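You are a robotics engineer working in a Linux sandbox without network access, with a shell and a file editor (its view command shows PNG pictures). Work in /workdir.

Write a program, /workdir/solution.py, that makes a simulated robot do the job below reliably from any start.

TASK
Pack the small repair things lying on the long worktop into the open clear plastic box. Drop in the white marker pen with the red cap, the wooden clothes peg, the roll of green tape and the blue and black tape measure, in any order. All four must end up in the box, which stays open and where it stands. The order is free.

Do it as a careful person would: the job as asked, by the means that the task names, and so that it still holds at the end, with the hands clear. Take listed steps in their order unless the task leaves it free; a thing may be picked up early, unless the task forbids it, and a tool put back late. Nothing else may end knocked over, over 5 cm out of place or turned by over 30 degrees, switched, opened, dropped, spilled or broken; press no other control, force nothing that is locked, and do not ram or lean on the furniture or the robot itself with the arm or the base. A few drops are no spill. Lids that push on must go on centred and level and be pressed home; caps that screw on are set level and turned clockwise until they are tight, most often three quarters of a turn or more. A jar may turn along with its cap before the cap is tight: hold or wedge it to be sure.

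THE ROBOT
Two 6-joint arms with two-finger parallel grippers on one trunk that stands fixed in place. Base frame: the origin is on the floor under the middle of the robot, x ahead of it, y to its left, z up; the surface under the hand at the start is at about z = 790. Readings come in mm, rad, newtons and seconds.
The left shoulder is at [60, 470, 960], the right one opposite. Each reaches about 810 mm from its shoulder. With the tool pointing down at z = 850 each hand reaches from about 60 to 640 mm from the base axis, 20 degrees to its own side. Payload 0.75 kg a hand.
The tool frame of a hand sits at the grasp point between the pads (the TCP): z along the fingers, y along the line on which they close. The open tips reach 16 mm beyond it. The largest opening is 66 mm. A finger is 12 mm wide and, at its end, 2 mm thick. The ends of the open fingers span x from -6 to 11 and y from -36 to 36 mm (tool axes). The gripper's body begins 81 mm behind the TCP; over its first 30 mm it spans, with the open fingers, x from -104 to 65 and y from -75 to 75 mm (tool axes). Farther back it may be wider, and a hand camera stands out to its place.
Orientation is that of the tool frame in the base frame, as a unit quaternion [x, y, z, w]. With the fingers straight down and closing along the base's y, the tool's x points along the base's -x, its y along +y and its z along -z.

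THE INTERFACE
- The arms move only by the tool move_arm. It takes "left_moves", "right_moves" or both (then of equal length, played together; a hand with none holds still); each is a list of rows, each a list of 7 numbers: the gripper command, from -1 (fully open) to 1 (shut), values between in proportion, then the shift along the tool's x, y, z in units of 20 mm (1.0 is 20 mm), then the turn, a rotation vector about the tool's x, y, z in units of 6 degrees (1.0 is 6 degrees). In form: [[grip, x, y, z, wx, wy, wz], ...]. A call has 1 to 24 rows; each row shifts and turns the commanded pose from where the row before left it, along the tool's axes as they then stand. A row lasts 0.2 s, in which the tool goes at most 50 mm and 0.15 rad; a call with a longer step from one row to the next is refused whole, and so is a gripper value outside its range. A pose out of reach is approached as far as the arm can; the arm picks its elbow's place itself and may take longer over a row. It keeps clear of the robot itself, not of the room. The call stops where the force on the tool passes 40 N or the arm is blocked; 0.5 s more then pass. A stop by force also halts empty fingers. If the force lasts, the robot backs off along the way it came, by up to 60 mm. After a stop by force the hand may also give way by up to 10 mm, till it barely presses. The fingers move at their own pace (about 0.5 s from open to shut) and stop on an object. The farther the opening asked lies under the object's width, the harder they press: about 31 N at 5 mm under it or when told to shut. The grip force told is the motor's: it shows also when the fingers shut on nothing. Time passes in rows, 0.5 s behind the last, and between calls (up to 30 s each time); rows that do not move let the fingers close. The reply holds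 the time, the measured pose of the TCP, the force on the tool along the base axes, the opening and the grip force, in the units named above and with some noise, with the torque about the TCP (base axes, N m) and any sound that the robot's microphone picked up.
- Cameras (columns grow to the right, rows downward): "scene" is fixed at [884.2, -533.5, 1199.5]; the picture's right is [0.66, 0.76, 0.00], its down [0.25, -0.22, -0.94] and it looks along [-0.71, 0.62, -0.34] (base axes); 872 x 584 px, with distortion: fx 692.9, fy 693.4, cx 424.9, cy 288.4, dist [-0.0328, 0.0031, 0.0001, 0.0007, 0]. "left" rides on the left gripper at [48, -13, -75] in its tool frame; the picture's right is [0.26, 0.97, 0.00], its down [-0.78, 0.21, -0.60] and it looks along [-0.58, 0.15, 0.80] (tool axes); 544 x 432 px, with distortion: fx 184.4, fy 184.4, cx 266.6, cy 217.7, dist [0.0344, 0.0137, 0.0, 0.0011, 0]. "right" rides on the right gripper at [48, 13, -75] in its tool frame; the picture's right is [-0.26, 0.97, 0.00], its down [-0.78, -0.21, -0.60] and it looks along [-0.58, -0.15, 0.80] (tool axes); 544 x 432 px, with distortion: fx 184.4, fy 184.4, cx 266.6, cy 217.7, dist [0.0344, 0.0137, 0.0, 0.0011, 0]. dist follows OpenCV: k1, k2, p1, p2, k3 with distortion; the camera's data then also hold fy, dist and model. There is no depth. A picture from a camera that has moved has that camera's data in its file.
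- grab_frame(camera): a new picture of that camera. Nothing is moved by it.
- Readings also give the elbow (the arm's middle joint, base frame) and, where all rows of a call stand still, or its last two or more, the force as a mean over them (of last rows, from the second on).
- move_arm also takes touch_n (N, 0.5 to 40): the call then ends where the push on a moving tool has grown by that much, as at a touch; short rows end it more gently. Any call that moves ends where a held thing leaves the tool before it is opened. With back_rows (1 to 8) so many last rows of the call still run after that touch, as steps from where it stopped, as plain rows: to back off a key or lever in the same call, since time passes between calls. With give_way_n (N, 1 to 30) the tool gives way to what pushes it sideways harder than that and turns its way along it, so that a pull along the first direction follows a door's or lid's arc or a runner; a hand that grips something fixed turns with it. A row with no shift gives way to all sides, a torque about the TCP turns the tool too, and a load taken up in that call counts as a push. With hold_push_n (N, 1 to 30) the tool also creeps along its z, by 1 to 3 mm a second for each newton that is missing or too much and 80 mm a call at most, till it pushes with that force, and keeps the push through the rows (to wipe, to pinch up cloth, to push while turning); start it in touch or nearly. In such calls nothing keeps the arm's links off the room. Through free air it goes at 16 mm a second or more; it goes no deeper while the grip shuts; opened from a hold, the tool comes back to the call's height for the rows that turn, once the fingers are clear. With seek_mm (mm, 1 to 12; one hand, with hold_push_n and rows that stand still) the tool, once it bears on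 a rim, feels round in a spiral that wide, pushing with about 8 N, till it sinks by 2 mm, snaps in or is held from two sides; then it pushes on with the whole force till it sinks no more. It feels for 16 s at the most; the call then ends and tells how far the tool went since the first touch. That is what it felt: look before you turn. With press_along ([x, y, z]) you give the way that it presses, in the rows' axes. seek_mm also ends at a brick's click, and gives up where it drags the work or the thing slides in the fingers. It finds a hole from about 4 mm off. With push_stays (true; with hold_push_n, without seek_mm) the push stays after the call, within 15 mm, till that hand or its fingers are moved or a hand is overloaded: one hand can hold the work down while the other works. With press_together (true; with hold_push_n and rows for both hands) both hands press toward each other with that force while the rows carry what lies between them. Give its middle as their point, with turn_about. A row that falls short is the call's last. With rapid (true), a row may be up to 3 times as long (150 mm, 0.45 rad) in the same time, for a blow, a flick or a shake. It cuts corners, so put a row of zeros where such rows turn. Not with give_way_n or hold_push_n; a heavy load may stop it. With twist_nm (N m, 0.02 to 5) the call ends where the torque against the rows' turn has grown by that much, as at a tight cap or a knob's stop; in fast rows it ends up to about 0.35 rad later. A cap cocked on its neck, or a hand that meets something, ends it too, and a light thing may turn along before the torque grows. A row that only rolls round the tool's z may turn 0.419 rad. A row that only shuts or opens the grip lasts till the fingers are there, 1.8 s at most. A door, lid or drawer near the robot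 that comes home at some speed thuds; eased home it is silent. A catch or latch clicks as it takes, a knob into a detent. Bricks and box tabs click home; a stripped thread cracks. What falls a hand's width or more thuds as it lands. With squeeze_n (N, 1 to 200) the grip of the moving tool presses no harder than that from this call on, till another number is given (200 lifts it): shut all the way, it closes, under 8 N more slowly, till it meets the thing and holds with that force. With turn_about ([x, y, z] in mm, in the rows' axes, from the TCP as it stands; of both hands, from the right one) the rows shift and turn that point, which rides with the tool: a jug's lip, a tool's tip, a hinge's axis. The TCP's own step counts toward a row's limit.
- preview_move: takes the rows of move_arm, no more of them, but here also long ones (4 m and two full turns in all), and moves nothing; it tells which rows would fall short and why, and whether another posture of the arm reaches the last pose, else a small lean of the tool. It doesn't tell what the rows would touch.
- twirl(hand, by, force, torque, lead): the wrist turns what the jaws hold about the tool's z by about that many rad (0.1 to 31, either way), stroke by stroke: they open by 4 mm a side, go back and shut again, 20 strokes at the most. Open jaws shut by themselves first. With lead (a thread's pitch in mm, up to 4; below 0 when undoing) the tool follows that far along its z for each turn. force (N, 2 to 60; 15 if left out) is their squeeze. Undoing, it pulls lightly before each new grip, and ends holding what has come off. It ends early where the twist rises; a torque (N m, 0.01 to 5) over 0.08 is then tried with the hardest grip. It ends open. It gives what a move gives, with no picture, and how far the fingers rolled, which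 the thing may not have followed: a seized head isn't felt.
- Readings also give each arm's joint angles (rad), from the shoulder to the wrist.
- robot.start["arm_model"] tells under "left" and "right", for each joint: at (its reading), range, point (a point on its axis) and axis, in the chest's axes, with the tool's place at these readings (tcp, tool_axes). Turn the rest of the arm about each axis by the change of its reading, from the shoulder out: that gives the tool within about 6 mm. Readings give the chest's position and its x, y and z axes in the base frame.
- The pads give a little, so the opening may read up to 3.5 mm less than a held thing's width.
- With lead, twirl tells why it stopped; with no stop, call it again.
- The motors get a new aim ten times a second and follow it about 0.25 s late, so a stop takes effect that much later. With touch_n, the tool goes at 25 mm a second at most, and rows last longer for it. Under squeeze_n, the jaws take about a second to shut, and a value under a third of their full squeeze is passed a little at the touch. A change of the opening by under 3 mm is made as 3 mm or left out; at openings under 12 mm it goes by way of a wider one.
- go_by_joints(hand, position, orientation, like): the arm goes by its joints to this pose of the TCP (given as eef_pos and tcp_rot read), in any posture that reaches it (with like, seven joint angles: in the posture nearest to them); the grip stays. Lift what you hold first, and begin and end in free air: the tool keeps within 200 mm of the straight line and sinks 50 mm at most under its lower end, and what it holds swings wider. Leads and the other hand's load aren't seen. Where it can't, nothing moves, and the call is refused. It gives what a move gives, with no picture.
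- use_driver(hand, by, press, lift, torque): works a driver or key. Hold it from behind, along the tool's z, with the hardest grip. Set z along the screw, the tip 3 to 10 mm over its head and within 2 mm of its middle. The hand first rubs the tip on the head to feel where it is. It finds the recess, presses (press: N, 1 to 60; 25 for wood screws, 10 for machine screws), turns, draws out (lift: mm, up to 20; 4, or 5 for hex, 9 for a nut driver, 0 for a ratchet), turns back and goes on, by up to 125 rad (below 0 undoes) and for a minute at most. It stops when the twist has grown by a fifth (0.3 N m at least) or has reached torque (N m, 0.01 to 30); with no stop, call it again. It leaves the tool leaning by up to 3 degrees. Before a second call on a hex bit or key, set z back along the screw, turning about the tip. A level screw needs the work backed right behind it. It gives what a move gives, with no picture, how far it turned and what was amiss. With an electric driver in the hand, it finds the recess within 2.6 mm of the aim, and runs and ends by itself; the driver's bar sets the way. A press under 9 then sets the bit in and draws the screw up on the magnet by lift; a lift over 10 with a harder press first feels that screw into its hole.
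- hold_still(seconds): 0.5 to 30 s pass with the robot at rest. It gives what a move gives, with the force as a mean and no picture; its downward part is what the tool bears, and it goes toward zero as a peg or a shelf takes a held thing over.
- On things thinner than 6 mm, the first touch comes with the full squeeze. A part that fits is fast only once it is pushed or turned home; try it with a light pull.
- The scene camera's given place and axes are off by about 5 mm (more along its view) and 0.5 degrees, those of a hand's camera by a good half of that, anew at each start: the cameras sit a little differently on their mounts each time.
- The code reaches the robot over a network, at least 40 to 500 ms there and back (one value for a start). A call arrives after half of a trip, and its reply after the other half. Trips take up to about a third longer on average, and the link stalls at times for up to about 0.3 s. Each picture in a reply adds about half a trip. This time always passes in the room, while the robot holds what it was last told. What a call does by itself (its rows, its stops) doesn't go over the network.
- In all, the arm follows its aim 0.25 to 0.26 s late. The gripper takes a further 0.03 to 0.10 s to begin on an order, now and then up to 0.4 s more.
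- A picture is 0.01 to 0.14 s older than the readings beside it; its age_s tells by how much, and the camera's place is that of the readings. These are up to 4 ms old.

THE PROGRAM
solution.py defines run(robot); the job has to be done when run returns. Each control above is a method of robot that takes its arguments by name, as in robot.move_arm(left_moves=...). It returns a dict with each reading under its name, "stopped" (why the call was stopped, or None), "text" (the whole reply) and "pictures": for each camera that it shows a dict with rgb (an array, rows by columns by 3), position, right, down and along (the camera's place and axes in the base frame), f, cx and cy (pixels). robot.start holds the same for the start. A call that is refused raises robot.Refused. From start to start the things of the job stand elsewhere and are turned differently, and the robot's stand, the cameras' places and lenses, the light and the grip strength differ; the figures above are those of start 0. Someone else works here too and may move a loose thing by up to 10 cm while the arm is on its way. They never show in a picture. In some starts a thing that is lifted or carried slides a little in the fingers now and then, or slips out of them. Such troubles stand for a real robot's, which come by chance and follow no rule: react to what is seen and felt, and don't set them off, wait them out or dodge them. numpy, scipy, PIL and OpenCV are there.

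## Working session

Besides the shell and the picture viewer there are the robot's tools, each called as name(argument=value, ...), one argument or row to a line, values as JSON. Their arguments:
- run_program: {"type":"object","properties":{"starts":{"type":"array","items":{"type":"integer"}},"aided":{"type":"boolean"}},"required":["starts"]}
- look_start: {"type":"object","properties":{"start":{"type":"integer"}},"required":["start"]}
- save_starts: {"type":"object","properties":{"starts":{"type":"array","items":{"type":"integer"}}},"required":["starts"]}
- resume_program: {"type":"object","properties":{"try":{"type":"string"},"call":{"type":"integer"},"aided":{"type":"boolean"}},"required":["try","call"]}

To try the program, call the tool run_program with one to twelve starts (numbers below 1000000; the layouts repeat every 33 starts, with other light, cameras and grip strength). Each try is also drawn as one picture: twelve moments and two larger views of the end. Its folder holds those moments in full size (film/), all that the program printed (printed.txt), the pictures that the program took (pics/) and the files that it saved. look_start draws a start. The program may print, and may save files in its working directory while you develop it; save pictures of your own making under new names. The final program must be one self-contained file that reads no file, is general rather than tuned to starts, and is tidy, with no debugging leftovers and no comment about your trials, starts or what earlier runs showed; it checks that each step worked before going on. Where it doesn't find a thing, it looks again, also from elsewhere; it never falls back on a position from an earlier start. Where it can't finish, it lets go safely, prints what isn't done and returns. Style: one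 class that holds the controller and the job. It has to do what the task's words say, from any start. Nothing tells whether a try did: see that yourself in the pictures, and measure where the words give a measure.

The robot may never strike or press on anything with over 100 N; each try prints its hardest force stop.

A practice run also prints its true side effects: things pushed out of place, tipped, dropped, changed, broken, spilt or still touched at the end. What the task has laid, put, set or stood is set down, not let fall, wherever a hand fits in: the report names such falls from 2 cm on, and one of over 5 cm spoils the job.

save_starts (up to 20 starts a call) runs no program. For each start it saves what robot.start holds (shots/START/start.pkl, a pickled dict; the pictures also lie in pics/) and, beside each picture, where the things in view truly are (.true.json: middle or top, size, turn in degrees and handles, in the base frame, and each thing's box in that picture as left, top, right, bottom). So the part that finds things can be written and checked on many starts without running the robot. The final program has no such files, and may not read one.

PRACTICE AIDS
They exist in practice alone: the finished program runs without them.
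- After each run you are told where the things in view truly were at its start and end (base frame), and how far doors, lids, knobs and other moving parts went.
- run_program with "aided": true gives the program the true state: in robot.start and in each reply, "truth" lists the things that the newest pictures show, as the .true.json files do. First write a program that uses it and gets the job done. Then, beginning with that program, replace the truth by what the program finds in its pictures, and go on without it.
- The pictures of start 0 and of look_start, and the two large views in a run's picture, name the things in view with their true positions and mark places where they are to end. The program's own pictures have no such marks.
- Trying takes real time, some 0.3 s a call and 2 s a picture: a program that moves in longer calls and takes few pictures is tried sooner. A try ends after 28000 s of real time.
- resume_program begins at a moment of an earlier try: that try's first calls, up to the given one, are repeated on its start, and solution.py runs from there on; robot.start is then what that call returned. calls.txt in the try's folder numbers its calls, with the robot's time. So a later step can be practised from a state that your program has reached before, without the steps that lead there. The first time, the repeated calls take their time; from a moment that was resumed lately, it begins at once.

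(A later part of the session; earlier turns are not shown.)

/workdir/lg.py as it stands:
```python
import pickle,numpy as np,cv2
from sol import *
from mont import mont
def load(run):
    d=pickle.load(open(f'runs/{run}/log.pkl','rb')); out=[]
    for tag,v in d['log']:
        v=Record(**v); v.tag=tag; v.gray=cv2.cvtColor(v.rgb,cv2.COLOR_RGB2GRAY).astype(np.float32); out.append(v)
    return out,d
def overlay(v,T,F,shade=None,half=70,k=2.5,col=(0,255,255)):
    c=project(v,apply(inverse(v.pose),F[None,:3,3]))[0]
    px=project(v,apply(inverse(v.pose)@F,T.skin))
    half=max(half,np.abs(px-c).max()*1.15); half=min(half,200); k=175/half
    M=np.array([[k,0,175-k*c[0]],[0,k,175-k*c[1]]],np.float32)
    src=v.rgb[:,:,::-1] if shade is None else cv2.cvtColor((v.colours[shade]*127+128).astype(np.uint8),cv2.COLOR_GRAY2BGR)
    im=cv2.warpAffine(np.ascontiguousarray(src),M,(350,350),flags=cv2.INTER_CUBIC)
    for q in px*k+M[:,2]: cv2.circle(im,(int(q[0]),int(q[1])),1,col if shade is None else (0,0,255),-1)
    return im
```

```bash
cd /workdir && cat runs/011_start2/trace.txt | cut -c1-190 | grep -v "look #.* [0-9][0-9][0-9] "
```

```text
TAKE_STOCK [24 26s]
  note box (452.0 72.9 790.0 y95 p0 r0) score 0.33  truth [451.0, 74.0, 820.0] y94.0 t0
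  note marker pen (328.7 206.2 799.0 y-164 p0 r0) score 0.69  truth [326.0, 208.0, 799.0] y-164.0 t0
  note tape measure (206.0 75.7 823.0 y-92 p0 r0) score 0.82  truth [251.0, -29.0, 823.0] y-146.0 t1
  note roll of tape (311.1 -219.3 799.5 y177 p0 r0) score 0.87  truth [308.0, -217.0, 799.0] y-7.0 t0
SEARCH [24 26s]
  note clothes peg (524.7 117.5 806.4 y87 p20 r0) score 0.48  truth [525.0, 118.0, 795.0] y-86.0 t0
CHOOSE marker pen (4.7 -0.5 10.9 y0 p2 r-178) cost 19 left False
PICK [31 49s]
  note marker pen (328.9 206.0 799.0 y-164 p0 r0) score 0.73  truth [326.0, 208.0, 799.0] y-164.0 t0
  [35 59s] move l [324. 205. 834.] err [ 1.9 -0.8 -0.7] F [ 3. -3.  6.] w 40.0
  note marker pen (329.0 205.8 799.0 y-164 p0 r0) score 0.57  truth [326.0, 208.0, 799.0] y-164.0 t0
  [37 61s] move l [324. 205. 810.] err [-0.2 -0.9  0.7] F [ 4. -2.  6.] w 40.0
  note marker pen (329.2 205.8 799.0 y-164 p0 r0) score 0.54  truth [326.0, 208.0, 799.0] y-164.0 t0
  [39 62s] move l [324. 205. 810.] err [ 0.2  0.7 -1.2] F [ 10. -10.  -4.] w 40.0
  hold score 0.53 in tool [-3.4 -0.2  8.5] d [ 0.9 -0.  -2.6] [ 0. -1. -0.] room (328.5 208.0 901.5 y-164 p1 r-1) truth [326.0, 210.0, 900.0] y-164.0 t1
PUT_IN [42 65s]
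  hold score 0.67 in tool [-3.4 -0.2  8.5] d [ 0.  0. -0.] [ 0.  0. -0.] room (460.2 71.6 901.2 y95 p-1 r-13) truth [460.0, 73.0, 900.0] y95.0 t13
  note box (454.9 74.9 790.0 y78 p0 r0) score 0.04  truth [451.0, 74.0, 820.0] y94.0 t0
  hold score 0.63 in tool [-3.7 -0.2 10.2] d [-0.3  0.   1.7] [ 0.  2. -0.] room (466.1 74.0 888.5 y79 p-3 r-13) truth [465.0, 75.0, 889.0] y79.0 t13
SET_DOWN [46 73s]
  hold score 0.64 in tool [-3.8 -0.2 10.1] d [-0.   0.  -0.1] [ 0. -0. -0.] room (323.5 -53.8 907.6 y116 p1 r-5) truth [323.0, -51.0, 908.0] y116.0 t5
  lower [322. -53. 800.] [295.   0.   4.] cost 0
  [50 81s] move l [320. -49. 828.] err [-0.6 -1.7  0.3] F [ 3. -8.  6.] w 15.7
  hold score 0.63 in tool [-3.5 -0.2  8.4] d [ 0.3 -0.  -1.7] [-0. -1. -0.] room (320.9 -54.3 819.7 y115 p2 r-4) truth [320.0, -52.0, 818.0] y115.0 t4
  [52 83s] move l [320. -50. 809.] err [0.4 0.7 0.6] F [-15.  28.   0.] w 15.7
  note marker pen (322.2 -52.1 801.0 y114 p0 r0) score 0.63  truth [321.0, -50.0, 800.0] y114.0 t5
  [54 86s] move l [319. -49. 834.] err [ 0.6  2.5 -8.9] F [-2.  5. -8.] w 39.7
  note marker pen (323.7 -52.2 799.0 y114 p0 r0) score 0.71  truth [322.0, -50.0, 799.0] y114.0 t0
CHOOSE marker pen (1.6 0.9 10.8 y-0 p1 r177) cost 17 left False
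PICK [61 92s]
  note marker pen (323.9 -52.4 799.0 y114 p0 r0) score 0.67  truth [322.0, -50.0, 799.0] y114.0 t0
  [65 99s] move l [322. -51. 834.] err [ 3.9 -3.3  1.6] F [ 2. -4.  5.] w 39.7
  note marker pen (323.5 -52.7 799.0 y114 p0 r0) score 0.62  truth [322.0, -50.0, 799.0] y114.0 t0
  [67 100s] move l [322. -52. 810.] err [-0.9  0.2  0.5] F [ 5. -8.  4.] w 39.7
  note marker pen (323.4 -52.3 799.0 y114 p0 r0) score 0.65  truth [322.0, -50.0, 799.0] y114.0 t0
  [69 102s] move l [322. -51. 810.] err [-0.8 -0.3 -0.2] F [-15.  30.   0.] w 39.7
  hold score 0.60 in tool [-1.5  0.3 11.4] d [-0.1 -0.   0.6] [-0. -2. -0.] room (322.3 -52.9 891.4 y113 p2 r-0) truth [321.0, -50.0, 892.0] y114.0 t1
PUT_IN [72 104s]
  hold score 0.60 in tool [-1.4  0.3 12.6] d [ 0.1 -0.   1.2] [-0.  2.  0.] room (464.2 75.2 895.2 y79 p-1 r-8) truth [463.0, 77.0, 897.0] y79.0 t8
  note box (457.9 76.5 790.0 y73 p0 r0) score 0.15  truth [451.0, 74.0, 820.0] y94.0 t0
  hold score 0.61 in tool [-1.3  0.3 12.5] d [ 0.1 -0.  -0.1] [-0. -0. -0.] room (468.9 73.7 899.9 y73 p2 r-8) truth [468.0, 75.0, 901.0] y74.0 t8
  note box (461.8 78.3 790.0 y70 p0 r0) score 0.14  truth [451.0, 74.0, 820.0] y94.0 t0
  [78 114s] move l [471.  77. 880.] err [ 1.7 -1.4  8.3] F [ 1. -2.  5.] w 15.7
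  hold score 0.57 in tool [-1.3  0.3 12.5] d [ 0. -0.  0.] [-0.  0. -0.] room (474.3 72.8 875.7 y70 p1 r-9) truth [473.0, 74.0, 876.0] y70.0 t9
  lower [  0. -11.  16.] [180.  -1.   8.] cost 15
  [80 116s] move l [470.  77. 837.] err [0.2 0.4 7.4] F [ 5. -7. 13.] w 15.7
  hold score 0.43 in tool [-3.   0.3  4.7] d [-1.7  0.  -7.8] [ 0. 12.  0.] room (470.2 73.6 839.9 y72 p-11 r-9) truth [471.0, 76.0, 832.0] y74.0 t26
  [82 118s] move l [473.  78. 810.] err [ 1.8 -2.4  3.9] F [ 9. -8. 16.] w 15.7
  note marker pen (474.2 72.0 810.3 y70 p1 r0) score 0.43 IN (-1.6 -13.9 20.3 y1 p1 r-0) truth [474.0, 73.0, 804.0] y71.0 t5
  [84 121s] move l [473.  83. 839.] err [ -5.4   4.7 -20.1] F [ 15. -13.  -6.] w 23.5
INSPECT_BOX [85 123s]
  note box (460.9 83.7 790.0 y76 p0 r0) score 0.35  truth [459.0, 85.0, 820.0] y76.0 t0
  note marker pen (467.4 79.6 802.9 y69 p1 r0) score 0.77 IN (-2.3 -7.3 12.9 y-6 p1 r-0) truth [466.0, 80.0, 803.0] y70.0 t0
CHOOSE tape measure (4.9 0.0 22.1 y-180 p0 r-180) cost 21 left False
PICK [91 131s]
  note tape measure (252.5 -31.1 823.0 y35 p0 r0) score 0.70  truth [251.0, -29.0, 823.0] y-146.0 t1
CHOOSE tape measure (-3.2 -0.0 24.6 y-0 p-2 r-180) cost 21 left False
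PICK [94 140s]
  note tape measure (254.1 -29.7 823.0 y35 p0 r0) score 0.44  truth [251.0, -29.0, 823.0] y-146.0 t1
  [98 148s] move l [251. -32. 872.] err [ 1.3  0.5 -0.8] F [ 2. -8.  6.] w 57.7
  note tape measure (254.8 -29.4 823.0 y36 p0 r0) score 0.53  truth [251.0, -29.0, 823.0] y-146.0 t1
  [100 149s] move l [252. -31. 848.] err [ 0.3  0.7 -1.1] F [ 1. -1.  4.] w 57.7
  note tape measure (255.0 -28.8 823.0 y33 p0 r0) score 0.57  truth [251.0, -29.0, 823.0] y-146.0 t1
  [102 150s] move l [252. -31. 848.] err [-0.3  2.3 -7.4] F [ 10. -25.  -3.] w 57.7
  hold score 0.52 in tool [ 2.2  0.  20.9] d [-0.3 -0.  -3.8] [ 0. -7. -0.] room (254.6 -26.5 921.5 y33 p7 r1) truth [250.0, -27.0, 925.0] y-145.0 t0
PUT_IN [105 153s]
  hold score 0.79 in tool [ 1.1  0.  13.9] d [-1.   0.  -6.9] [-0.  2.  0.] room (454.8 113.8 942.8 y71 p3 r2) truth [452.0, 113.0, 939.0] y-107.0 t2
  note box (461.0 84.8 790.0 y76 p0 r0) score 0.18  truth [459.0, 85.0, 820.0] y76.0 t0
  hold score 0.81 in tool [ 0.4  0.  14. ] d [-0.7  0.   0.1] [ 0.  2. -0.] room (459.0 117.4 892.9 y73 p1 r2) truth [456.0, 118.0, 889.0] y-105.0 t1
  lower [33. 10. 53.] [178.  -4.  -1.] cost 23
  [110 161s] move l [459. 119. 875.] err [0.1 0.3 0.5] F [ 16. -15.  -0.] w 31.9
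  hold score 0.78 in tool [ 0.7  0.  13.9] d [ 0.3 -0.  -0.1] [-0. -0. -0.] room (459.4 119.7 861.7 y73 p4 r2) truth [457.0, 119.0, 858.0] y-106.0 t1
  [112 162s] move l [459. 118. 857.] err [ 0.7 -0.1  5.1] F [ 9. -8. 12.] w 31.9
  note tape measure (459.9 119.1 848.4 y74 p4 r1) score 0.78  truth [457.0, 119.0, 845.0] y-105.0 t1
  [114 165s] move l [460. 118. 888.] err [ -0.8   0.5 -12.1] F [ -3.   3. -10.] w 40.0
INSPECT_BOX [115 166s]
  note box (458.5 87.8 790.0 y78 p0 r0) score 0.39  truth [457.0, 89.0, 820.0] y78.0 t0
  note tape measure (449.0 120.1 839.9 y80 p-0 r2) score 0.57 IN (29.7 15.8 49.9 y2 p-0 r2) truth [450.0, 120.0, 839.0] y-108.0 t22
CHOOSE roll of tape (23.9 -1.1 14.0 y96 p-4 r-179) cost 38 right False
PICK [121 173s]
  note roll of tape (311.2 -219.2 799.5 y177 p0 r0) score 0.89  truth [308.0, -217.0, 799.0] y-7.0 t0
  [126 189s] move r [ 287. -217.  837.] err [-1.8 -3.2 -1.6] F [2. 1. 7.] w 38.0
  note roll of tape (309.8 -220.2 799.5 y177 p0 r0) score 0.88  truth [308.0, -217.0, 799.0] y-7.0 t0
  [128 190s] move r [ 286. -218.  813.] err [-0.3  0.3  0.3] F [2. 1. 5.] w 38.0
  note roll of tape (309.4 -219.9 799.5 y177 p0 r0) score 0.87  truth [308.0, -217.0, 799.0] y-7.0 t0
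  [130 192s] move r [ 286. -217.  813.] err [-2.  -1.9 -1.8] F [-3. -5.  3.] w 38.0
  hold score 0.96 in tool [  2.7 -24.1  11.8] d [-0.1 -0.6 -2.7] [ 1. -6. -0.] room (308.9 -219.4 904.1 y177 p0 r-6) truth [306.0, -217.0, 904.0] y-10.0 t1
PUT_IN [133 194s]
  hold score 0.99 in tool [  2.8 -24.2  11.8] d [ 0.1 -0.1  0. ] [ 1.  1. -0.] room (444.2 51.0 910.0 y-16 p-18 r6) truth [443.0, 52.0, 910.0] y157.0 t21
  note box (455.8 68.6 790.0 y80 p0 r0) score 0.32  truth [457.0, 89.0, 820.0] y78.0 t0
  hold score 0.99 in tool [  2.9 -24.2  11.7] d [ 0.  -0.  -0.1] [ 0.  0. -0.] room (444.7 30.6 894.5 y-12 p-21 r-1) truth [443.0, 32.0, 895.0] y161.0 t22
  note box (454.1 67.4 790.0 y78 p0 r0) score 0.11  truth [457.0, 89.0, 820.0] y78.0 t0
  [139 208s] move r [461.  24. 897.] err [1.4 0.4 0.1] F [22. 31.  0.] w 13.3
  hold score 0.99 in tool [  2.8 -24.2  11.7] d [-0.  0. -0.] [ 0. -0. -0.] room (444.5 31.6 878.3 y-14 p-20 r0) truth [443.0, 33.0, 878.0] y159.0 t21
  lower [-38.   4.  37.] [183.  -2.  19.] cost 36
  [141 210s] move r [461.  24. 863.] err [ 6.   0.5 17.3] F [11. 13.  8.] w 14.2
  hold score 0.98 in tool [  3.7 -24.3   8.3] d [ 0.9 -0.1 -3.4] [ 5. -7.  0.] room (447.7 32.3 864.6 y-14 p-15 r-6) truth [446.0, 34.0, 865.0] y157.0 t12
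  [143 212s] move r [461.  23. 843.] err [ 3.6  5.8 40.4] F [ 9.  9. 22.] w 14.2
  hold score 0.98 in tool [  4.1 -23.7   8.8] d [0.4 0.6 0.5] [ 0.  3. -0.] room (448.4 28.4 903.9 y34 p-13 r-8) truth [447.0, 30.0, 903.0] y-155.0 t14
  note box (455.2 72.2 790.0 y77 p0 r0) score 0.26  truth [457.0, 89.0, 820.0] y77.0 t0
  [147 219s] move r [463.  43. 893.] err [-0.6  0.7 -8.8] F [22. 27.  2.] w 13.6
  hold score 0.98 in tool [  4.2 -23.8   8.8] d [ 0.  -0.1 -0. ] [ 1.  0. -0.] room (442.8 33.5 867.7 y33 p-12 r-8) truth [441.0, 35.0, 867.0] y-156.0 t14
  lower [-39.   2.  36.] [229.  -9.  13.] cost 32
  [149 221s] move r [463.  43. 861.] err [ 1.5  2.  19.8] F [16. 18.  9.] w 14.2
  hold score 0.97 in tool [  4.6 -23.7   6.7] d [ 0.4  0.1 -2.1] [4. 1. 0.] room (445.3 36.8 865.8 y33 p-12 r-8) truth [444.0, 38.0, 866.0] y-157.0 t12
  [151 222s] move r [462.  43. 842.] err [ 4.9  7.  29.7] F [ 8.  9. 31.] w 17.1
  hold score 0.99 in tool [  3.9 -24.    4.2] d [-0.7 -0.3 -2.5] [-6.  4. -0.] room (446.5 30.9 897.6 y39 p-14 r-2) truth [445.0, 33.0, 898.0] y-150.0 t14
  note box (459.0 86.5 790.0 y75 p0 r0) score 0.31  truth [457.0, 90.0, 820.0] y77.0 t0
SET_DOWN [154 226s]
  hold score 0.97 in tool [  3.6 -23.7   5. ] d [-0.3  0.3  0.8] [-2. -0. -0.] room (326.7 23.2 889.4 y26 p-3 r-3) truth [325.0, 24.0, 890.0] y-162.0 t5
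  lower [321.  23. 803.] [295.  -2.   2.] cost 8
  [158 232s] move r [344.  29. 828.] err [ 0.8  2.  12.6] F [2. 1. 5.] w 13.3
  hold score 0.97 in tool [  3.7 -23.7   4.9] d [ 0.1  0.  -0.1] [-0.  0. -0.] room (322.1 25.3 832.7 y20 p-3 r-0) truth [321.0, 27.0, 833.0] y-168.0 t7
  [160 234s] move r [344.  29. 810.] err [0.2 2.3 1.5] F [-11. -18.   1.] w 13.3
  note roll of tape (321.6 25.0 804.2 y20 p-2 r-1) score 0.97  truth [320.0, 26.0, 805.0] y-168.0 t6
  [162 237s] move r [343.  28. 835.] err [ -3.1  -4.6 -10.8] F [12. 21. -6.] w 38.3
  note roll of tape (321.2 23.2 799.5 y-94 p0 r0) score 0.89  truth [318.0, 24.0, 799.0] y-167.0 t0
CHOOSE roll of tape (-4.3 23.1 13.7 y-162 p0 r179) cost 26 left False
PICK [169 247s]
  note roll of tape (321.3 22.4 799.5 y-94 p0 r0) score 0.87  truth [318.0, 24.0, 799.0] y-167.0 t0
  [174 261s] move l [345.  25. 837.] err [ 0.8 -1.3  0.1] F [ 3. -6.  5.] w 39.7
  note roll of tape (341.3 -54.5 799.5 y-124 p0 r0) score 0.86  truth [338.0, -53.0, 799.0] y-169.0 t0
CHOOSE roll of tape (-16.3 -17.2 13.4 y-36 p2 r180) cost 26 left False
PICK [175 261s]
  note roll of tape (340.7 -54.2 799.5 y-124 p0 r0) score 0.88  truth [338.0, -53.0, 799.0] y-169.0 t0
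  [180 274s] move l [336. -31. 837.] err [-1.4 -0.5 -0.4] F [ 3. -6.  5.] w 39.7
  note roll of tape (339.6 -53.7 799.5 y-124 p0 r0) score 0.92  truth [338.0, -53.0, 799.0] y-169.0 t0
  [182 276s] move l [334. -31. 813.] err [-0.8  0.1  1. ] F [ 4. -7.  6.] w 39.7
  note roll of tape (339.4 -53.7 799.5 y-124 p0 r0) score 0.91  truth [338.0, -53.0, 799.0] y-169.0 t0
  [184 277s] move l [334. -31. 813.] err [ 2.5  0.8 -0.2] F [-16.  28.   0.] w 39.7
  hold score 0.99 in tool [  3.  -24.1  14.1] d [-0.5 -0.6  0.9] [-4. -7. -0.] room (342.5 -51.8 889.2 y-124 p9 r0) truth [340.0, -50.0, 891.0] y-163.0 t1
PUT_IN [187 280s]
  hold score 0.99 in tool [  2.9 -24.2  14.3] d [-0.1 -0.1  0.2] [ 1. -1. -0.] room (447.4 47.9 912.2 y170 p12 r2) truth [445.0, 50.0, 913.0] y130.0 t4
  note box (458.9 89.5 790.0 y77 p0 r0) score 0.47  truth [457.0, 90.0, 820.0] y77.0 t0
  [191 288s] move l [467.  69. 890.] err [-1.3  0.7  1.5] F [ 6. -7.  6.] w 13.6
  hold score 1.01 in tool [  3.  -23.9  13.6] d [ 0.1  0.3 -0.7] [-3.  1. -0.] room (447.4 54.7 876.6 y171 p12 r-2) truth [445.0, 57.0, 877.0] y132.0 t3
  lower [-38.   2.  35.] [238. -11.   8.] cost 27
  [193 289s] move l [466.  68. 858.] err [-1.5 -0.9  2.5] F [ 4. -6.  6.] w 13.6
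  hold score 1.00 in tool [  2.9 -23.9  13.7] d [-0.2  0.   0.1] [ 1.  0. -0.] room (447.3 51.8 845.6 y172 p12 r1) truth [445.0, 54.0, 846.0] y132.0 t4
  [195 291s] move l [466.  69. 840.] err [-0.8 -1.  -0.5] F [ 5. -6.  6.] w 13.6
  note roll of tape (447.9 52.0 824.5 y171 p13 r0) score 1.00 IN (-39.0 2.1 34.5 y95 p13 r0) truth [446.0, 54.0, 825.0] y132.0 t5
  [197 294s] move l [462.  68. 864.] err [ 0.1  2.4 -7. ] F [-4.  4. -9.] w 21.5
INSPECT_BOX [198 295s]
  note box (458.9 91.0 790.0 y77 p0 r0) score 0.40  truth [457.0, 92.0, 820.0] y77.0 t0
  note tape measure (449.2 122.2 841.8 y79 p-1 r1) score 0.58 IN (28.2 16.4 51.8 y2 p-1 r1) truth [451.0, 123.0, 839.0] y-108.0 t23
  note roll of tape (447.6 52.5 817.4 y84 p10 r-9) score 0.82 IN (-40.1 2.4 27.4 y7 p10 r-9) truth [445.0, 54.0, 819.0] y129.0 t16
CHOOSE clothes peg (-21.4 0.2 14.3 y0 p-7 r179) cost 191 left False
PRINT Looking again: there is no safe way to get the clothes peg into the box.
TOUR [206 309s]
TAKE_STOCK [227 334s]
SEARCH [227 334s]
  note clothes peg (188.9 166.7 816.0 y107 p-76 r0) score 0.48  truth [525.0, 118.0, 795.0] y-86.0 t0
CHOOSE clothes peg (30.8 0.0 8.6 y180 p-41 r-180) cost 72 right False
PICK [240 355s]
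PRINT Looking again: the clothes peg is no longer where it was.
TOUR [246 372s]
TAKE_STOCK [268 400s]
SEARCH [268 400s]
  note clothes peg (187.6 185.7 787.2 y94 p44 r-0) score 0.44  truth [525.0, 118.0, 795.0] y-86.0 t0
CHOOSE clothes peg (-26.5 0.1 9.6 y0 p-33 r180) cost 51 left False
PICK [281 421s]
PRINT Looking again: the clothes peg is no longer where it was.
TOUR [286 433s]
TAKE_STOCK [307 459s]
SEARCH [307 459s]
PRINT Looking again: the box or the clothes peg wasn't found.
TOUR [322 484s]
TAKE_STOCK [343 510s]
SEARCH [343 510s]
  note clothes peg (188.9 173.2 813.9 y101 p-65 r-0) score 0.50  truth [525.0, 118.0, 795.0] y-86.0 t0
TOUR [356 531s]
TAKE_STOCK [377 558s]
SEARCH [377 558s]
  note clothes peg (189.4 175.8 803.8 y103 p-56 r0) score 0.47  truth [525.0, 118.0, 795.0] y-86.0 t0
PRINT Not in the box: clothes peg.
cpu 145.82175839899998 calls 391
```

View /workdir/runs/011_start2/film.png

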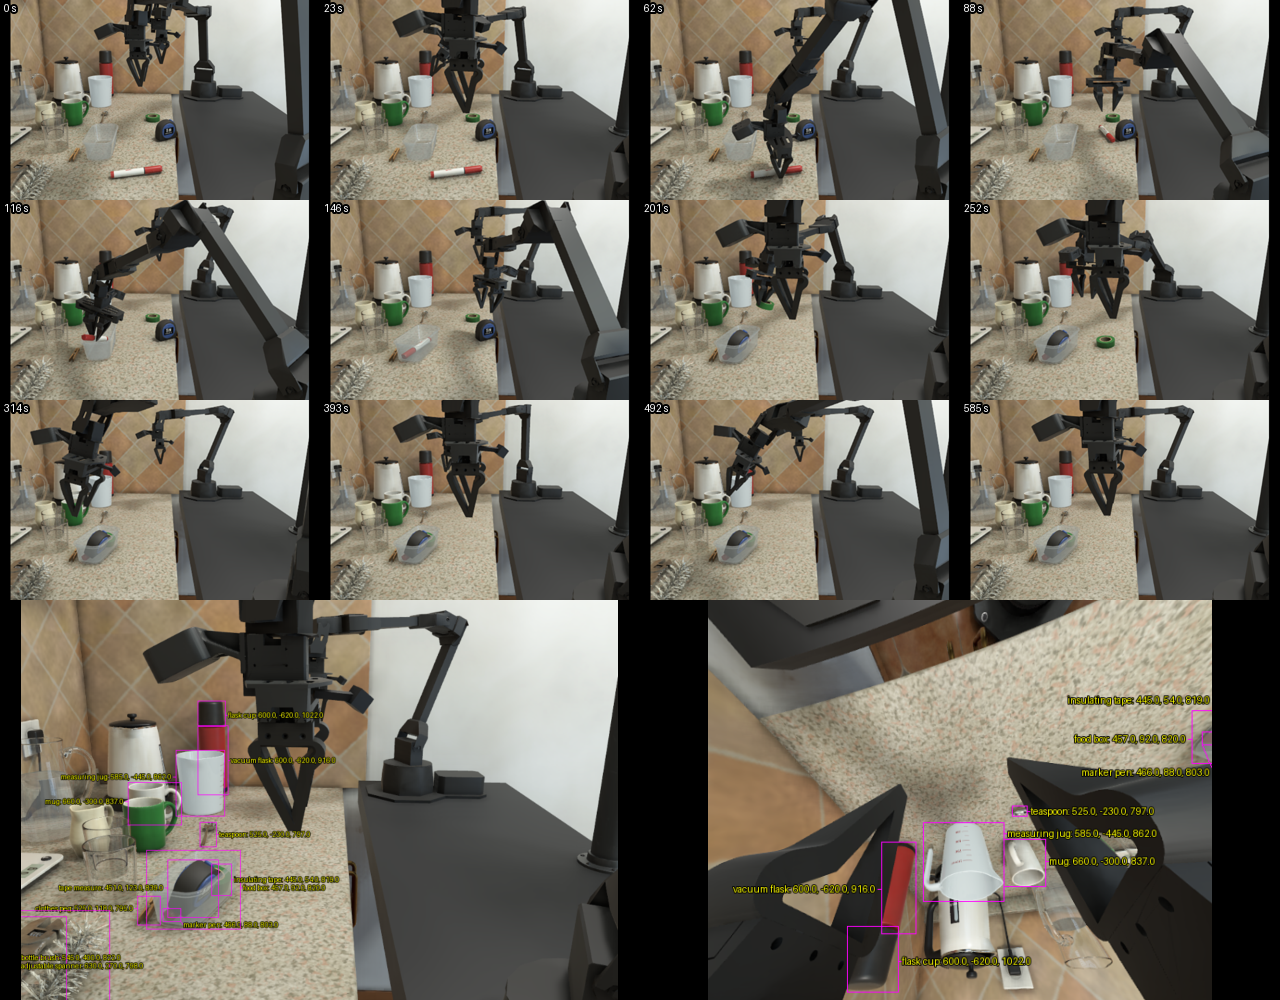

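```bash
cd /workdir && cat mont.py && cat > q1.py <<'E'
from lg import *
import sys
vs,d=load(sys.argv[1])
ims=[]
for k in map(int,sys.argv[2:]):
    im=vs[k].rgb[:,:,::-1].copy(); cv2.putText(im,str(k),(5,20),0,0.7,(0,255,255),2); ims.append(im)
while len(ims)%3: ims.append(ims[0]*0)
cv2.imwrite('v/a.png',np.vstack([np.hstack(ims[i:i+3]) for i in range(0,len(ims),3)]))
E
grep -n "look #" runs/011_start2/trace.txt | sed -n 1,24p; python q1.py 011_start2 18 19 29 30 31 32
```

```text
import cv2,numpy as np,pickle,sys
def mont(ims,cols,scale=1):
    ims=[cv2.resize(i,None,fx=scale,fy=scale,interpolation=cv2.INTER_AREA if scale<1 else cv2.INTER_CUBIC) for i in ims]
    h=max(i.shape[0] for i in ims);w=max(i.shape[1] for i in ims)
    rows=(len(ims)+cols-1)//cols
    M=np.zeros((rows*h,cols*w,3),np.uint8)
    for k,i in enumerate(ims):
        if i.ndim==2: i=cv2.cvtColor(i,cv2.COLOR_GRAY2BGR)
        M[k//cols*h:k//cols*h+i.shape[0],k%cols*w:k%cols*w+i.shape[1]]=i
    return M
if __name__=='__main__':
    import os; os.makedirs('v',exist_ok=True)
    for g in range(4):
        ims=[]
        for s in range(g*9,g*9+9):
            d=pickle.load(open(f'shots/{s}/start.pkl','rb'))
            im=d['pictures']['scene']['rgb'][:,:,::-1].copy()
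            cv2.putText(im,str(s),(10,40),0,1.3,(0,0,255),3)
            ims.append(im)
        cv2.imwrite(f'v/scene{g}.png',mont(ims,3,0.72))
10:  look #14 l 365 [0.2 0.2 0.3] z 909.2
13:  look #15 l 525 [ 0.  -0.4 -0.7] z 832.4
16:  look #16 l 374 [ 0.  -0.1 -0.2] z 810.5
19:  look #17 l 305 [0.1 0.5 1.1] z 909.8
22:  look #18 l 242 [-0.6 -0.6 -0.8] z 909.5
25:  look #19 l 245 [-0. -0.  0.] z 898.5
28:  look #20 l 268 [ 0.1 -0.6  0.5] z 917.5
32:  look #21 l 339 [-0.1 -0.2 -0.6] z 827.9
40:  look #25 l 389 [ 0.  -0.2 -0.3] z 901.8
43:  look #26 l 527 [-0.1 -0.6  0.2] z 835.5
46:  look #27 l 361 [ 0.  -0.2 -0.1] z 810.1
49:  look #28 l 291 [0.  0.5 0.5] z 902.8
52:  look #29 l 232 [-0.1  0.5 -0.3] z 907.5
55:  look #30 l 217 [ 0.1 -0.   0.3] z 912.1
59:  look #31 l 255 [-0.3  0.2 -0.7] z 887.9
63:  look #32 l 290 [-0.4 -0.3  0.3] z 844.4
73:  look #36 l 225 [-0.3 -1.1  0.3] z 901.8
77:  look #37 l 206 [-0.1  0.   0.4] z 910.3
80:  look #38 l 199 [-0.2  0.2 -0.3] z 870.5
83:  look #39 l 166 [-0.  -0.2  0. ] z 846.5
90:  look #42 l 287 [-0.3 -0.3 -0.1] z 906.9
94:  look #43 l 309 [ 0.2 -0.2 -0.3] z 875.5
104:  look #47 r 398 [ 1.1 -0.5 -0.7] z 904.0
107:  look #48 r 423 [-0.2  0.5 -0.4] z 835.4
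```

View /workdir/v/a.png

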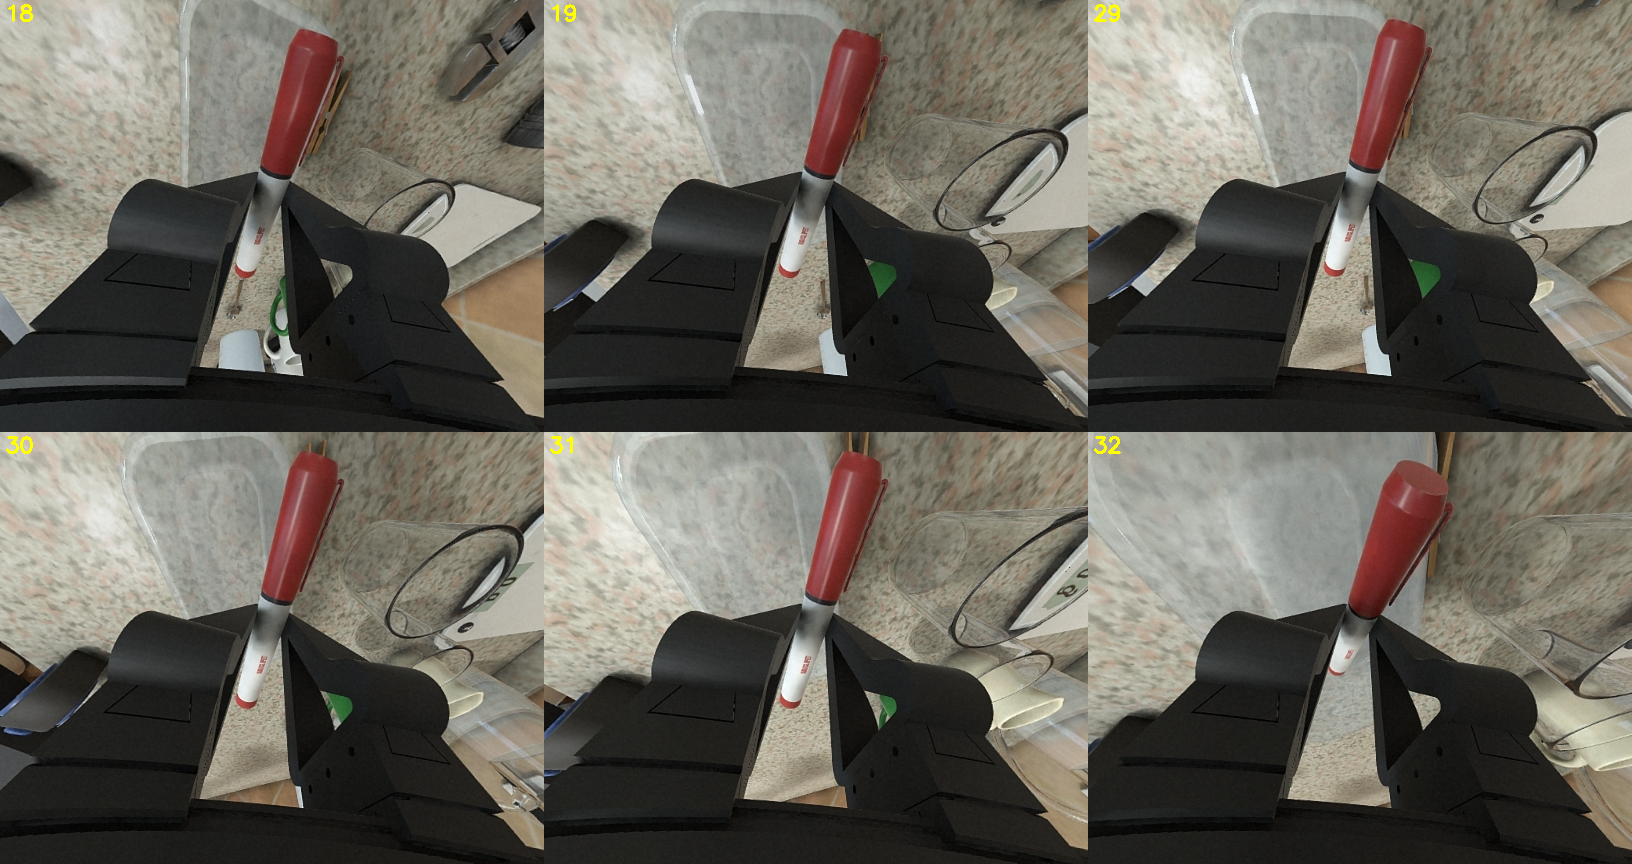

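```bash
cd /workdir && sed -n '/CHOOSE tape measure/,$p' runs/011_start7/trace.txt | cut -c1-170 | grep -v "look #.* [0-9][0-9][0-9] " | grep -v "^  hold" | head -120; echo; sed -n '1,30p' runs/011_start6/trace.txt | cut -c1-170
```

```text
CHOOSE tape measure (0.7 0.1 28.2 y-180 p12 r-180) cost 22 right False
PICK [53 82s]
  note tape measure (338.7 51.9 823.0 y114 p0 r0) score 0.74  truth [340.0, 49.0, 823.0] y113.0 t1
  [58 99s] move r [338.  53. 875.] err [0.7 0.  0.6] F [1. 3. 6.] w 58.0
  note tape measure (338.8 51.0 823.0 y111 p0 r0) score 0.70  truth [340.0, 49.0, 823.0] y113.0 t1
  [60 101s] move r [338.  52. 851.] err [-0.9  0.3  0.1] F [3. 3. 5.] w 58.0
  note tape measure (339.2 49.4 823.0 y109 p0 r0) score 0.68  truth [340.0, 49.0, 823.0] y113.0 t1
  [62 102s] move r [339.  50. 851.] err [ 1.2 -1.7 -6.1] F [13. 23. -1.] w 58.0
   STOP stopped in row 5 (right hand): the held thing left the tool; the commanded pose is now the measured one
PRINT Looking again: the tape measure slipped out of the fingers.
TOUR [67 108s]
TAKE_STOCK [89 138s]
  note tape measure (340.0 49.5 823.0 y-72 p0 r0) score 0.65  truth [341.0, 48.0, 823.0] y108.0 t1
  note roll of tape (439.0 -214.0 799.5 y9 p0 r0) score 0.87  truth [442.0, -217.0, 799.0] y-140.0 t0
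  note clothes peg (515.3 208.6 795.0 y67 p0 r0) score 0.60  truth [517.0, 209.0, 795.0] y68.0 t0
CHOOSE tape measure (2.3 0.0 27.0 y-0 p16 r180) cost 23 right False
PICK [89 138s]
  note tape measure (339.5 49.6 823.0 y-72 p0 r0) score 0.68  truth [341.0, 48.0, 823.0] y108.0 t1
  [93 152s] move r [340.  47. 874.] err [-1.3 -0.6 -2.2] F [2. 3. 5.] w 57.8
  note tape measure (340.7 45.6 823.0 y-74 p0 r0) score 0.69  truth [341.0, 48.0, 823.0] y108.0 t1
  [95 154s] move r [341.  43. 850.] err [ 1.6 -0.1  1.1] F [2. 4. 6.] w 57.8
  note tape measure (341.1 44.9 823.0 y-74 p0 r0) score 0.66  truth [341.0, 48.0, 823.0] y108.0 t1
  [97 155s] move r [342.  43. 850.] err [-1.7 -1.6 -7.2] F [13. 20. -2.] w 57.8
PUT_IN [100 159s]
  note box (500.8 19.5 790.0 y15 p0 r0) score 0.60  truth [504.0, 18.0, 820.0] y-165.0 t0
  lower [-27.  11.  45.] [-0. -5.  8.] cost 25
  [105 169s] move r [466.  19. 871.] err [  0.1  -0.7 -12.8] F [11. 15.  0.] w 31.7
  [107 170s] move r [466.  19. 853.] err [-1.2  0.  -2.9] F [24. 28. -5.] w 31.7
  note tape measure (470.8 23.1 832.1 y-165 p5 r-8) score 0.69 IN (-27.9 11.5 42.1 y180 p5 r-8) truth [474.0, 22.0, 832.0] y17.0 t8
  [109 172s] move r [459.  15. 877.] err [-0.2 -0.3  1.9] F [20. 26. -1.] w 39.6
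INSPECT_BOX [110 174s]
  note box (492.9 18.5 790.0 y14 p0 r0) score 0.50  truth [497.0, 18.0, 820.0] y-166.0 t0
  note tape measure (472.5 28.5 828.3 y-165 p-1 r-4) score 0.62 IN (-17.3 14.7 38.3 y-179 p-1 r-4) truth [474.0, 27.0, 827.0] y17.0 t0
CHOOSE roll of tape (-20.6 11.7 13.7 y-114 p-1 r-180) cost 73 right False
PICK [116 180s]
  note roll of tape (439.0 -213.7 799.5 y9 p0 r0) score 0.90  truth [442.0, -217.0, 799.0] y-140.0 t0
  [120 190s] move r [ 417. -205.  837.] err [4.  1.7 4.7] F [3. 2. 6.] w 39.6
  note roll of tape (439.2 -213.2 799.5 y9 p0 r0) score 0.89  truth [442.0, -217.0, 799.0] y-140.0 t0
  [122 192s] move r [ 417. -205.  813.] err [-0.2 -0.4  0.2] F [3. 2. 6.] w 39.6
  note roll of tape (437.5 -213.5 799.5 y9 p0 r0) score 0.90  truth [442.0, -217.0, 799.0] y-140.0 t0
  [124 194s] move r [ 415. -205.  813.] err [-0.5  1.9 -1.1] F [ 7.  4. -4.] w 39.6
PUT_IN [127 197s]
  note box (495.1 18.1 790.0 y16 p0 r0) score 0.06  truth [497.0, 18.0, 820.0] y-166.0 t0
  lower [43. -6. 54.] [255.  11.  28.] cost 62
  [133 211s] move r [553.  16. 884.] err [0.8 1.2 0.6] F [4. 4. 5.] w 13.5
  [135 212s] move r [553.  16. 866.] err [-1.2  2.1  0.8] F [2. 4. 6.] w 13.5
  note roll of tape (536.5 26.5 845.1 y-157 p30 r0) score 1.04 IN (42.1 -3.5 55.1 y-173 p30 r0) truth [540.0, 26.0, 847.0] y60.0 t33
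  [137 215s] move r [539.  11. 886.] err [ -1.2  -1.2 -12.9] F [23. 27. -2.] w 21.4
INSPECT_BOX [138 216s]
  note box (491.8 17.5 790.0 y13 p0 r0) score 0.46  truth [496.0, 17.0, 820.0] y-166.0 t0
  note tape measure (471.6 26.9 829.5 y-168 p-5 r-5) score 0.60 IN (-17.6 13.6 39.5 y180 p-5 r-5) truth [473.0, 25.0, 827.0] y15.0 t1
  note roll of tape (536.3 26.6 835.8 y106 p-6 r-39) score 0.80 IN (45.4 -1.1 45.8 y93 p-6 r-39) truth [539.0, 26.0, 837.0] y60.0 t39
CHOOSE clothes peg (-13.4 0.2 14.4 y0 p-6 r179) cost 60 left False
PICK [145 227s]
  note clothes peg (516.0 207.5 795.0 y68 p0 r0) score 0.57  truth [517.0, 209.0, 795.0] y68.0 t0
  [150 244s] move l [511. 195. 833.] err [-0.8 -0.2 -0.9] F [ 4. -3.  5.] w 34.0
  note clothes peg (515.6 208.0 795.0 y67 p0 r0) score 0.62  truth [517.0, 209.0, 795.0] y68.0 t0
  [152 246s] move l [510. 196. 809.] err [-1.1 -0.3 -1.5] F [-3.  1.  4.] w 34.0
  note clothes peg (514.9 207.3 795.0 y67 p0 r0) score 0.62  truth [517.0, 209.0, 795.0] y68.0 t0
  [154 247s] move l [509. 195. 809.] err [ 0.3  0.1 -3.1] F [ 19. -14.  -4.] w 34.0
PUT_IN [157 250s]
  note box (492.5 19.1 790.0 y12 p0 r0) score 0.38  truth [496.0, 17.0, 820.0] y-166.0 t0
  [160 256s] move l [506.   4. 885.] err [ -1.9   2.9 -12.2] F [ 25. -28.  -1.] w 11.2
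  lower [ 24. -22.  63.] [166.  17.  10.] cost 63
  [162 258s] move l [506.   6. 882.] err [ 0.6 -1.4  9.5] F [-19.  23.  -4.] w 11.2
  [164 260s] move l [506.   6. 864.] err [ 0.5 -0.   2.7] F [ 4. -5.  5.] w 11.2
  note clothes peg (521.6 2.4 855.7 y-1 p-17 r0) score 0.56  truth [525.0, 2.0, 859.0] y-2.0 t16
  [166 263s] move l [498.  11. 886.] err [-0.8 -0.3 -7.6] F [ 24. -26.  -2.] w 19.1
INSPECT_BOX [167 264s]
  note box (492.0 19.4 790.0 y12 p0 r0) score 0.46  truth [496.0, 17.0, 820.0] y-166.0 t0
  note tape measure (472.7 25.0 828.5 y-166 p-2 r8) score 0.61 IN (-17.6 9.7 38.5 y-179 p-2 r8) truth [473.0, 25.0, 827.0] y15.0 t1
  note roll of tape (536.4 26.4 835.5 y93 p-4 r-35) score 0.70 IN (44.9 -2.8 45.5 y81 p-4 r-35) truth [539.0, 26.0, 837.0] y61.0 t39
  note clothes peg (515.8 5.0 852.7 y-30 p32 r0) score 0.51  truth [511.0, -3.0, 831.0] y-2.0 t36
CHOOSE clothes peg (-16.7 0.1 9.8 y-179 p53 r-179) cost 103 left True
PICK [173 274s]
  note clothes peg (521.1 0.8 852.7 y-18 p32 r0) score 0.64  truth [511.0, -3.0, 831.0] y-2.0 t36
  [177 284s] move l [512.   4. 894.] err [-2.5  2.5  2. ] F [-14.  18.  -1.] w 34.0
  note clothes peg (518.7 -0.7 852.7 y-10 p32 r0) score 0.64  truth [511.0, -3.0, 831.0] y-2.0 t36
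  [179 286s] move l [510.   1. 870.] err [ 0.7 -2.2  4.5] F [ 5. -4.  5.] w 34.0
  note clothes peg (522.2 -2.8 852.7 y-6 p32 r0) score 0.65  truth [511.0, -3.0, 831.0] y-2.0 t36
  [181 288s] move l [513.  -2. 870.] err [-5.8  8.5 -4.2] F [ 2. -1.  3.] w 34.0
  [184 291s] move l [497.   9. 888.] err [  0.7   0.7 -14.7] F [ 18. -21.  -3.] w 34.0
PRINT Looking again: the fingers missed the clothes peg.
TOUR [187 295s]
TAKE_STOCK [208 323s]
SEARCH [208 323s]
  note clothes peg (512.9 10.1 855.6 y-29 p34 r-0) score 0.55  truth [509.0, 0.0, 831.0] y0.0 t36
CHOOSE clothes peg (-16.8 0.0 9.2 y-180 p53 r-180) cost 103 left False
PICK [215 338s]
  note clothes peg (514.6 5.6 855.6 y-16 p34 r-0) score 0.66  truth [509.0, 0.0, 831.0] y0.0 t36
  [219 348s] move l [506.   8. 897.] err [-1.7  1.9  6.3] F [-16.  22.  -2.] w 34.0
  note clothes peg (514.1 3.6 855.6 y-8 p34 r0) score 0.64  truth [509.0, 0.0, 831.0] y0.0 t36
  [221 350s] move l [505.   5. 873.] err [-2.1 -0.1 -0.5] F [-17.  22.  -1.] w 34.0
  note clothes peg (520.4 1.7 855.6 y-5 p34 r-0) score 0.59  truth [509.0, 0.0, 831.0] y0.0 t36
  [223 352s] move l [511.   3. 873.] err [-7.6 10.6 -8. ] F [ 10. -12.   2.] w 34.0
  [226 356s] move l [496.  14. 892.] err [-1.2  0.8 -9.8] F [ 21. -26.  -1.] w 34.0
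PRINT Looking again: the fingers missed the clothes peg.
TOUR [229 359s]
TAKE_STOCK [250 387s]
SEARCH [250 387s]
  note clothes peg (504.7 0.6 829.1 y-179 p32 r0) score 0.54 IN (8.4 -21.1 39.1 y168 p32 r0) truth [508.0, 0.0, 831.0] y0.0 t36
TOUR [257 403s]
TAKE_STOCK [278 433s]
PRINT All four things are in the box.
cpu 93.058616862 calls 279

TAKE_STOCK [24 31s]
  note box (491.3 -62.4 790.0 y151 p0 r0) score 0.44  truth [496.0, -63.0, 820.0] y152.0 t0
  note marker pen (319.2 152.3 799.0 y19 p0 r0) score 0.68  truth [321.0, 150.0, 799.0] y19.0 t0
  note tape measure (330.0 -5.2 823.0 y102 p0 r0) score 0.68  truth [332.0, -6.0, 823.0] y-77.0 t1
  note roll of tape (493.9 -224.3 799.5 y85 p0 r0) score 0.85  truth [497.0, -225.0, 799.0] y174.0 t0
  note clothes peg (416.1 259.2 795.0 y-24 p0 r0) score 0.62  truth [417.0, 259.0, 795.0] y-24.0 t0
CHOOSE marker pen (-25.5 0.1 11.1 y-180 p18 r-180) cost 33 left False
PICK [24 31s]
  look #11 l 391 [ 0.5 -2.5  1. ] z 904.6
  note marker pen (319.0 152.4 799.0 y18 p0 r0) score 0.61  truth [321.0, 150.0, 799.0] y19.0 t0
  [29 57s] move l [295. 145. 834.] err [ 0.1 -0.1  0.4] F [ 0. -4.  5.] w 40.0
  look #12 l 258 [ 0.3  0.2 -0.5] z 834.0
  note marker pen (320.4 152.6 799.0 y18 p0 r0) score 0.48  truth [321.0, 150.0, 799.0] y19.0 t0
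  [31 59s] move l [296. 145. 810.] err [0.2 0.4 0.6] F [ 1. -4.  5.] w 40.0
  look #13 l 110 [-0.7 -0.5 -0.2] z 810.5
PRINT Looking again: the marker pen is no longer where it was.
TOUR [35 65s]
TAKE_STOCK [56 95s]
  note marker pen (319.1 152.3 799.0 y18 p0 r0) score 0.69  truth [321.0, 150.0, 799.0] y19.0 t0
  note tape measure (329.9 -5.3 823.0 y102 p0 r0) score 0.68  truth [332.0, -6.0, 823.0] y-77.0 t1
  note roll of tape (493.8 -224.6 799.5 y113 p0 r0) score 0.85  truth [497.0, -225.0, 799.0] y174.0 t0
  note clothes peg (416.4 259.2 795.0 y-24 p0 r0) score 0.63  truth [417.0, 259.0, 795.0] y-24.0 t0
CHOOSE marker pen (2.8 0.4 10.2 y-180 p3 r-178) cost 38 left True
PICK [56 95s]
  look #24 l 344 [ 0.9 -2.4 -0.2] z 904.8
  note marker pen (319.1 152.3 799.0 y19 p0 r0) score 0.73  truth [321.0, 150.0, 799.0] y19.0 t0
  [61 112s] move l [322. 154. 833.] err [ 0.7  0.3 -0. ] F [ 2. -4.  5.] w 40.0
  look #25 l 386 [-0.8  0.5 -0.7] z 832.5
  note marker pen (319.0 152.1 799.0 y18 p0 r0) score 0.69  truth [321.0, 150.0, 799.0] y19.0 t0
  [63 114s] move l [321. 153. 809.] err [-0.2 -0.3 -0.6] F [ 2. -4.  6.] w 40.0
```

```bash
cd /workdir && grep -E "look #|note box|lower" runs/011_start4/trace.txt | cut -c1-130 | tr '\n' ';' | sed 's/  */ /g'; python q1.py 011_start4 19 29 46 49 50 51
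```

```text
 note box (496.3 -29.2 790.0 y151 p0 r0) score 0.36 truth [495.0, -31.0, 820.0] y-28.0 t0; look #11 l 294 [-0.2 -1.1 0.1] z 908.2; look #12 l 229 [ 0.1 0.2 -1.3] z 832.4; look #13 l 127 [ 0.2 -0.7 0.4] z 809.6; look #14 l 242 [-0.2 0.4 2.9] z 912.9; note box (491.0 -26.3 790.0 y151 p0 r0) score 0.06 truth [495.0, -31.0, 820.0] y-28.0 t0; look #16 l 263 [ -9.9 10.2 -28.5] z 855.5; lower [ 1. 12. 25.] [176. 6. -9.] cost 21; look #17 l 623 [ 2. -2.1 6.2] z 856.2; look #19 l FAILED [0. 0. 0.] z 961.4; note box (480.4 -10.6 790.0 y150 p0 r0) score 0.33 truth [479.0, -13.0, 820.0] y-30.0 t0; look #21 l 185 [ -7.1 7.8 -18.1] z 888.0; look #22 l 304 [ 0.5 -0.7 -0.2] z 874.0; look #23 l 306 [ 0.4 0.2 -0.4] z 849.4; note box (480.9 -11.3 790.0 y148 p0 r0) score 0.39 truth [479.0, -13.0, 820.0] y-30.0 t0; look #26 l 302 [ -4.3 5.7 -19.3] z 903.6; lower [35. -9. 54.] [167. -6. 1.] cost 24; look #27 l 429 [ 2.8 -2.3 7.1] z 889.2; look #29 l FAILED [0. 0. 0.] z 952.7; note box (479.4 -4.9 790.0 y148 p0 r0) score 0.30 truth [477.0, -6.0, 820.0] y-32.0 t0; look #31 r 391 [2.7 1. 0.5] z 904.7; look #32 r 567 [-0. -1.2 0.1] z 835.9; look #33 r 403 [ 0. -0.1 -0. ] z 812.5; look #34 r 249 [-0. 0.8 0.5] z 910.6; note box (473.2 -0.3 790.0 y149 p0 r0) score 0.09 truth [477.0, -6.0, 820.0] y-32.0 t0; look #36 r 308 [-0.4 -0.9 -1.1] z 881.6; lower [-41. 4. 32.] [173. 4. 17.] cost 35; look #37 r 357 [-0. -0. 0.3] z 861.9; note box (474.4 -1.0 790.0 y147 p0 r0) score 0.44 truth [473.0, -2.0, 820.0] y-32.0 t0; look #41 l 382 [ -6.1 2.9 -18.1] z 880.4; look #42 l 440 [-0.3 0.6 -0.1] z 832.4; look #43 l 303 [-0. 0. 0.2] z 810.6; look #44 l 383 [-0.5 0.4 1.4] z 905.6; note box (474.0 -0.6 790.0 y146 p0 r0) score 0.50 truth [473.0, -2.0, 820.0] y-32.0 t0; look #46 l 356 [ -5.3 8.2 -20.5]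 z 865.0; lower [35. 19. 56.] [182. 7. 3.] cost 52; look #47 l 469 [-0.4 1. 0.6] z 877.1; look #49 l 28 [-15.1 16.7 -30.4] z 929.5; look #50 l FAILED [0. 0. 0.] z 950.5; note box (475.0 -0.4 790.0 y149 p0 r0) score 0.26 truth [473.0, -2.0, 820.0] y-32.0 t0; look #51 l FAILED [0. 0. 0.] z 1014.6; look #52 l FAILED [0. 0. 0.] z 1011.3; look #53 l FAILED [0. 0. 0.] z 1010.9;
```

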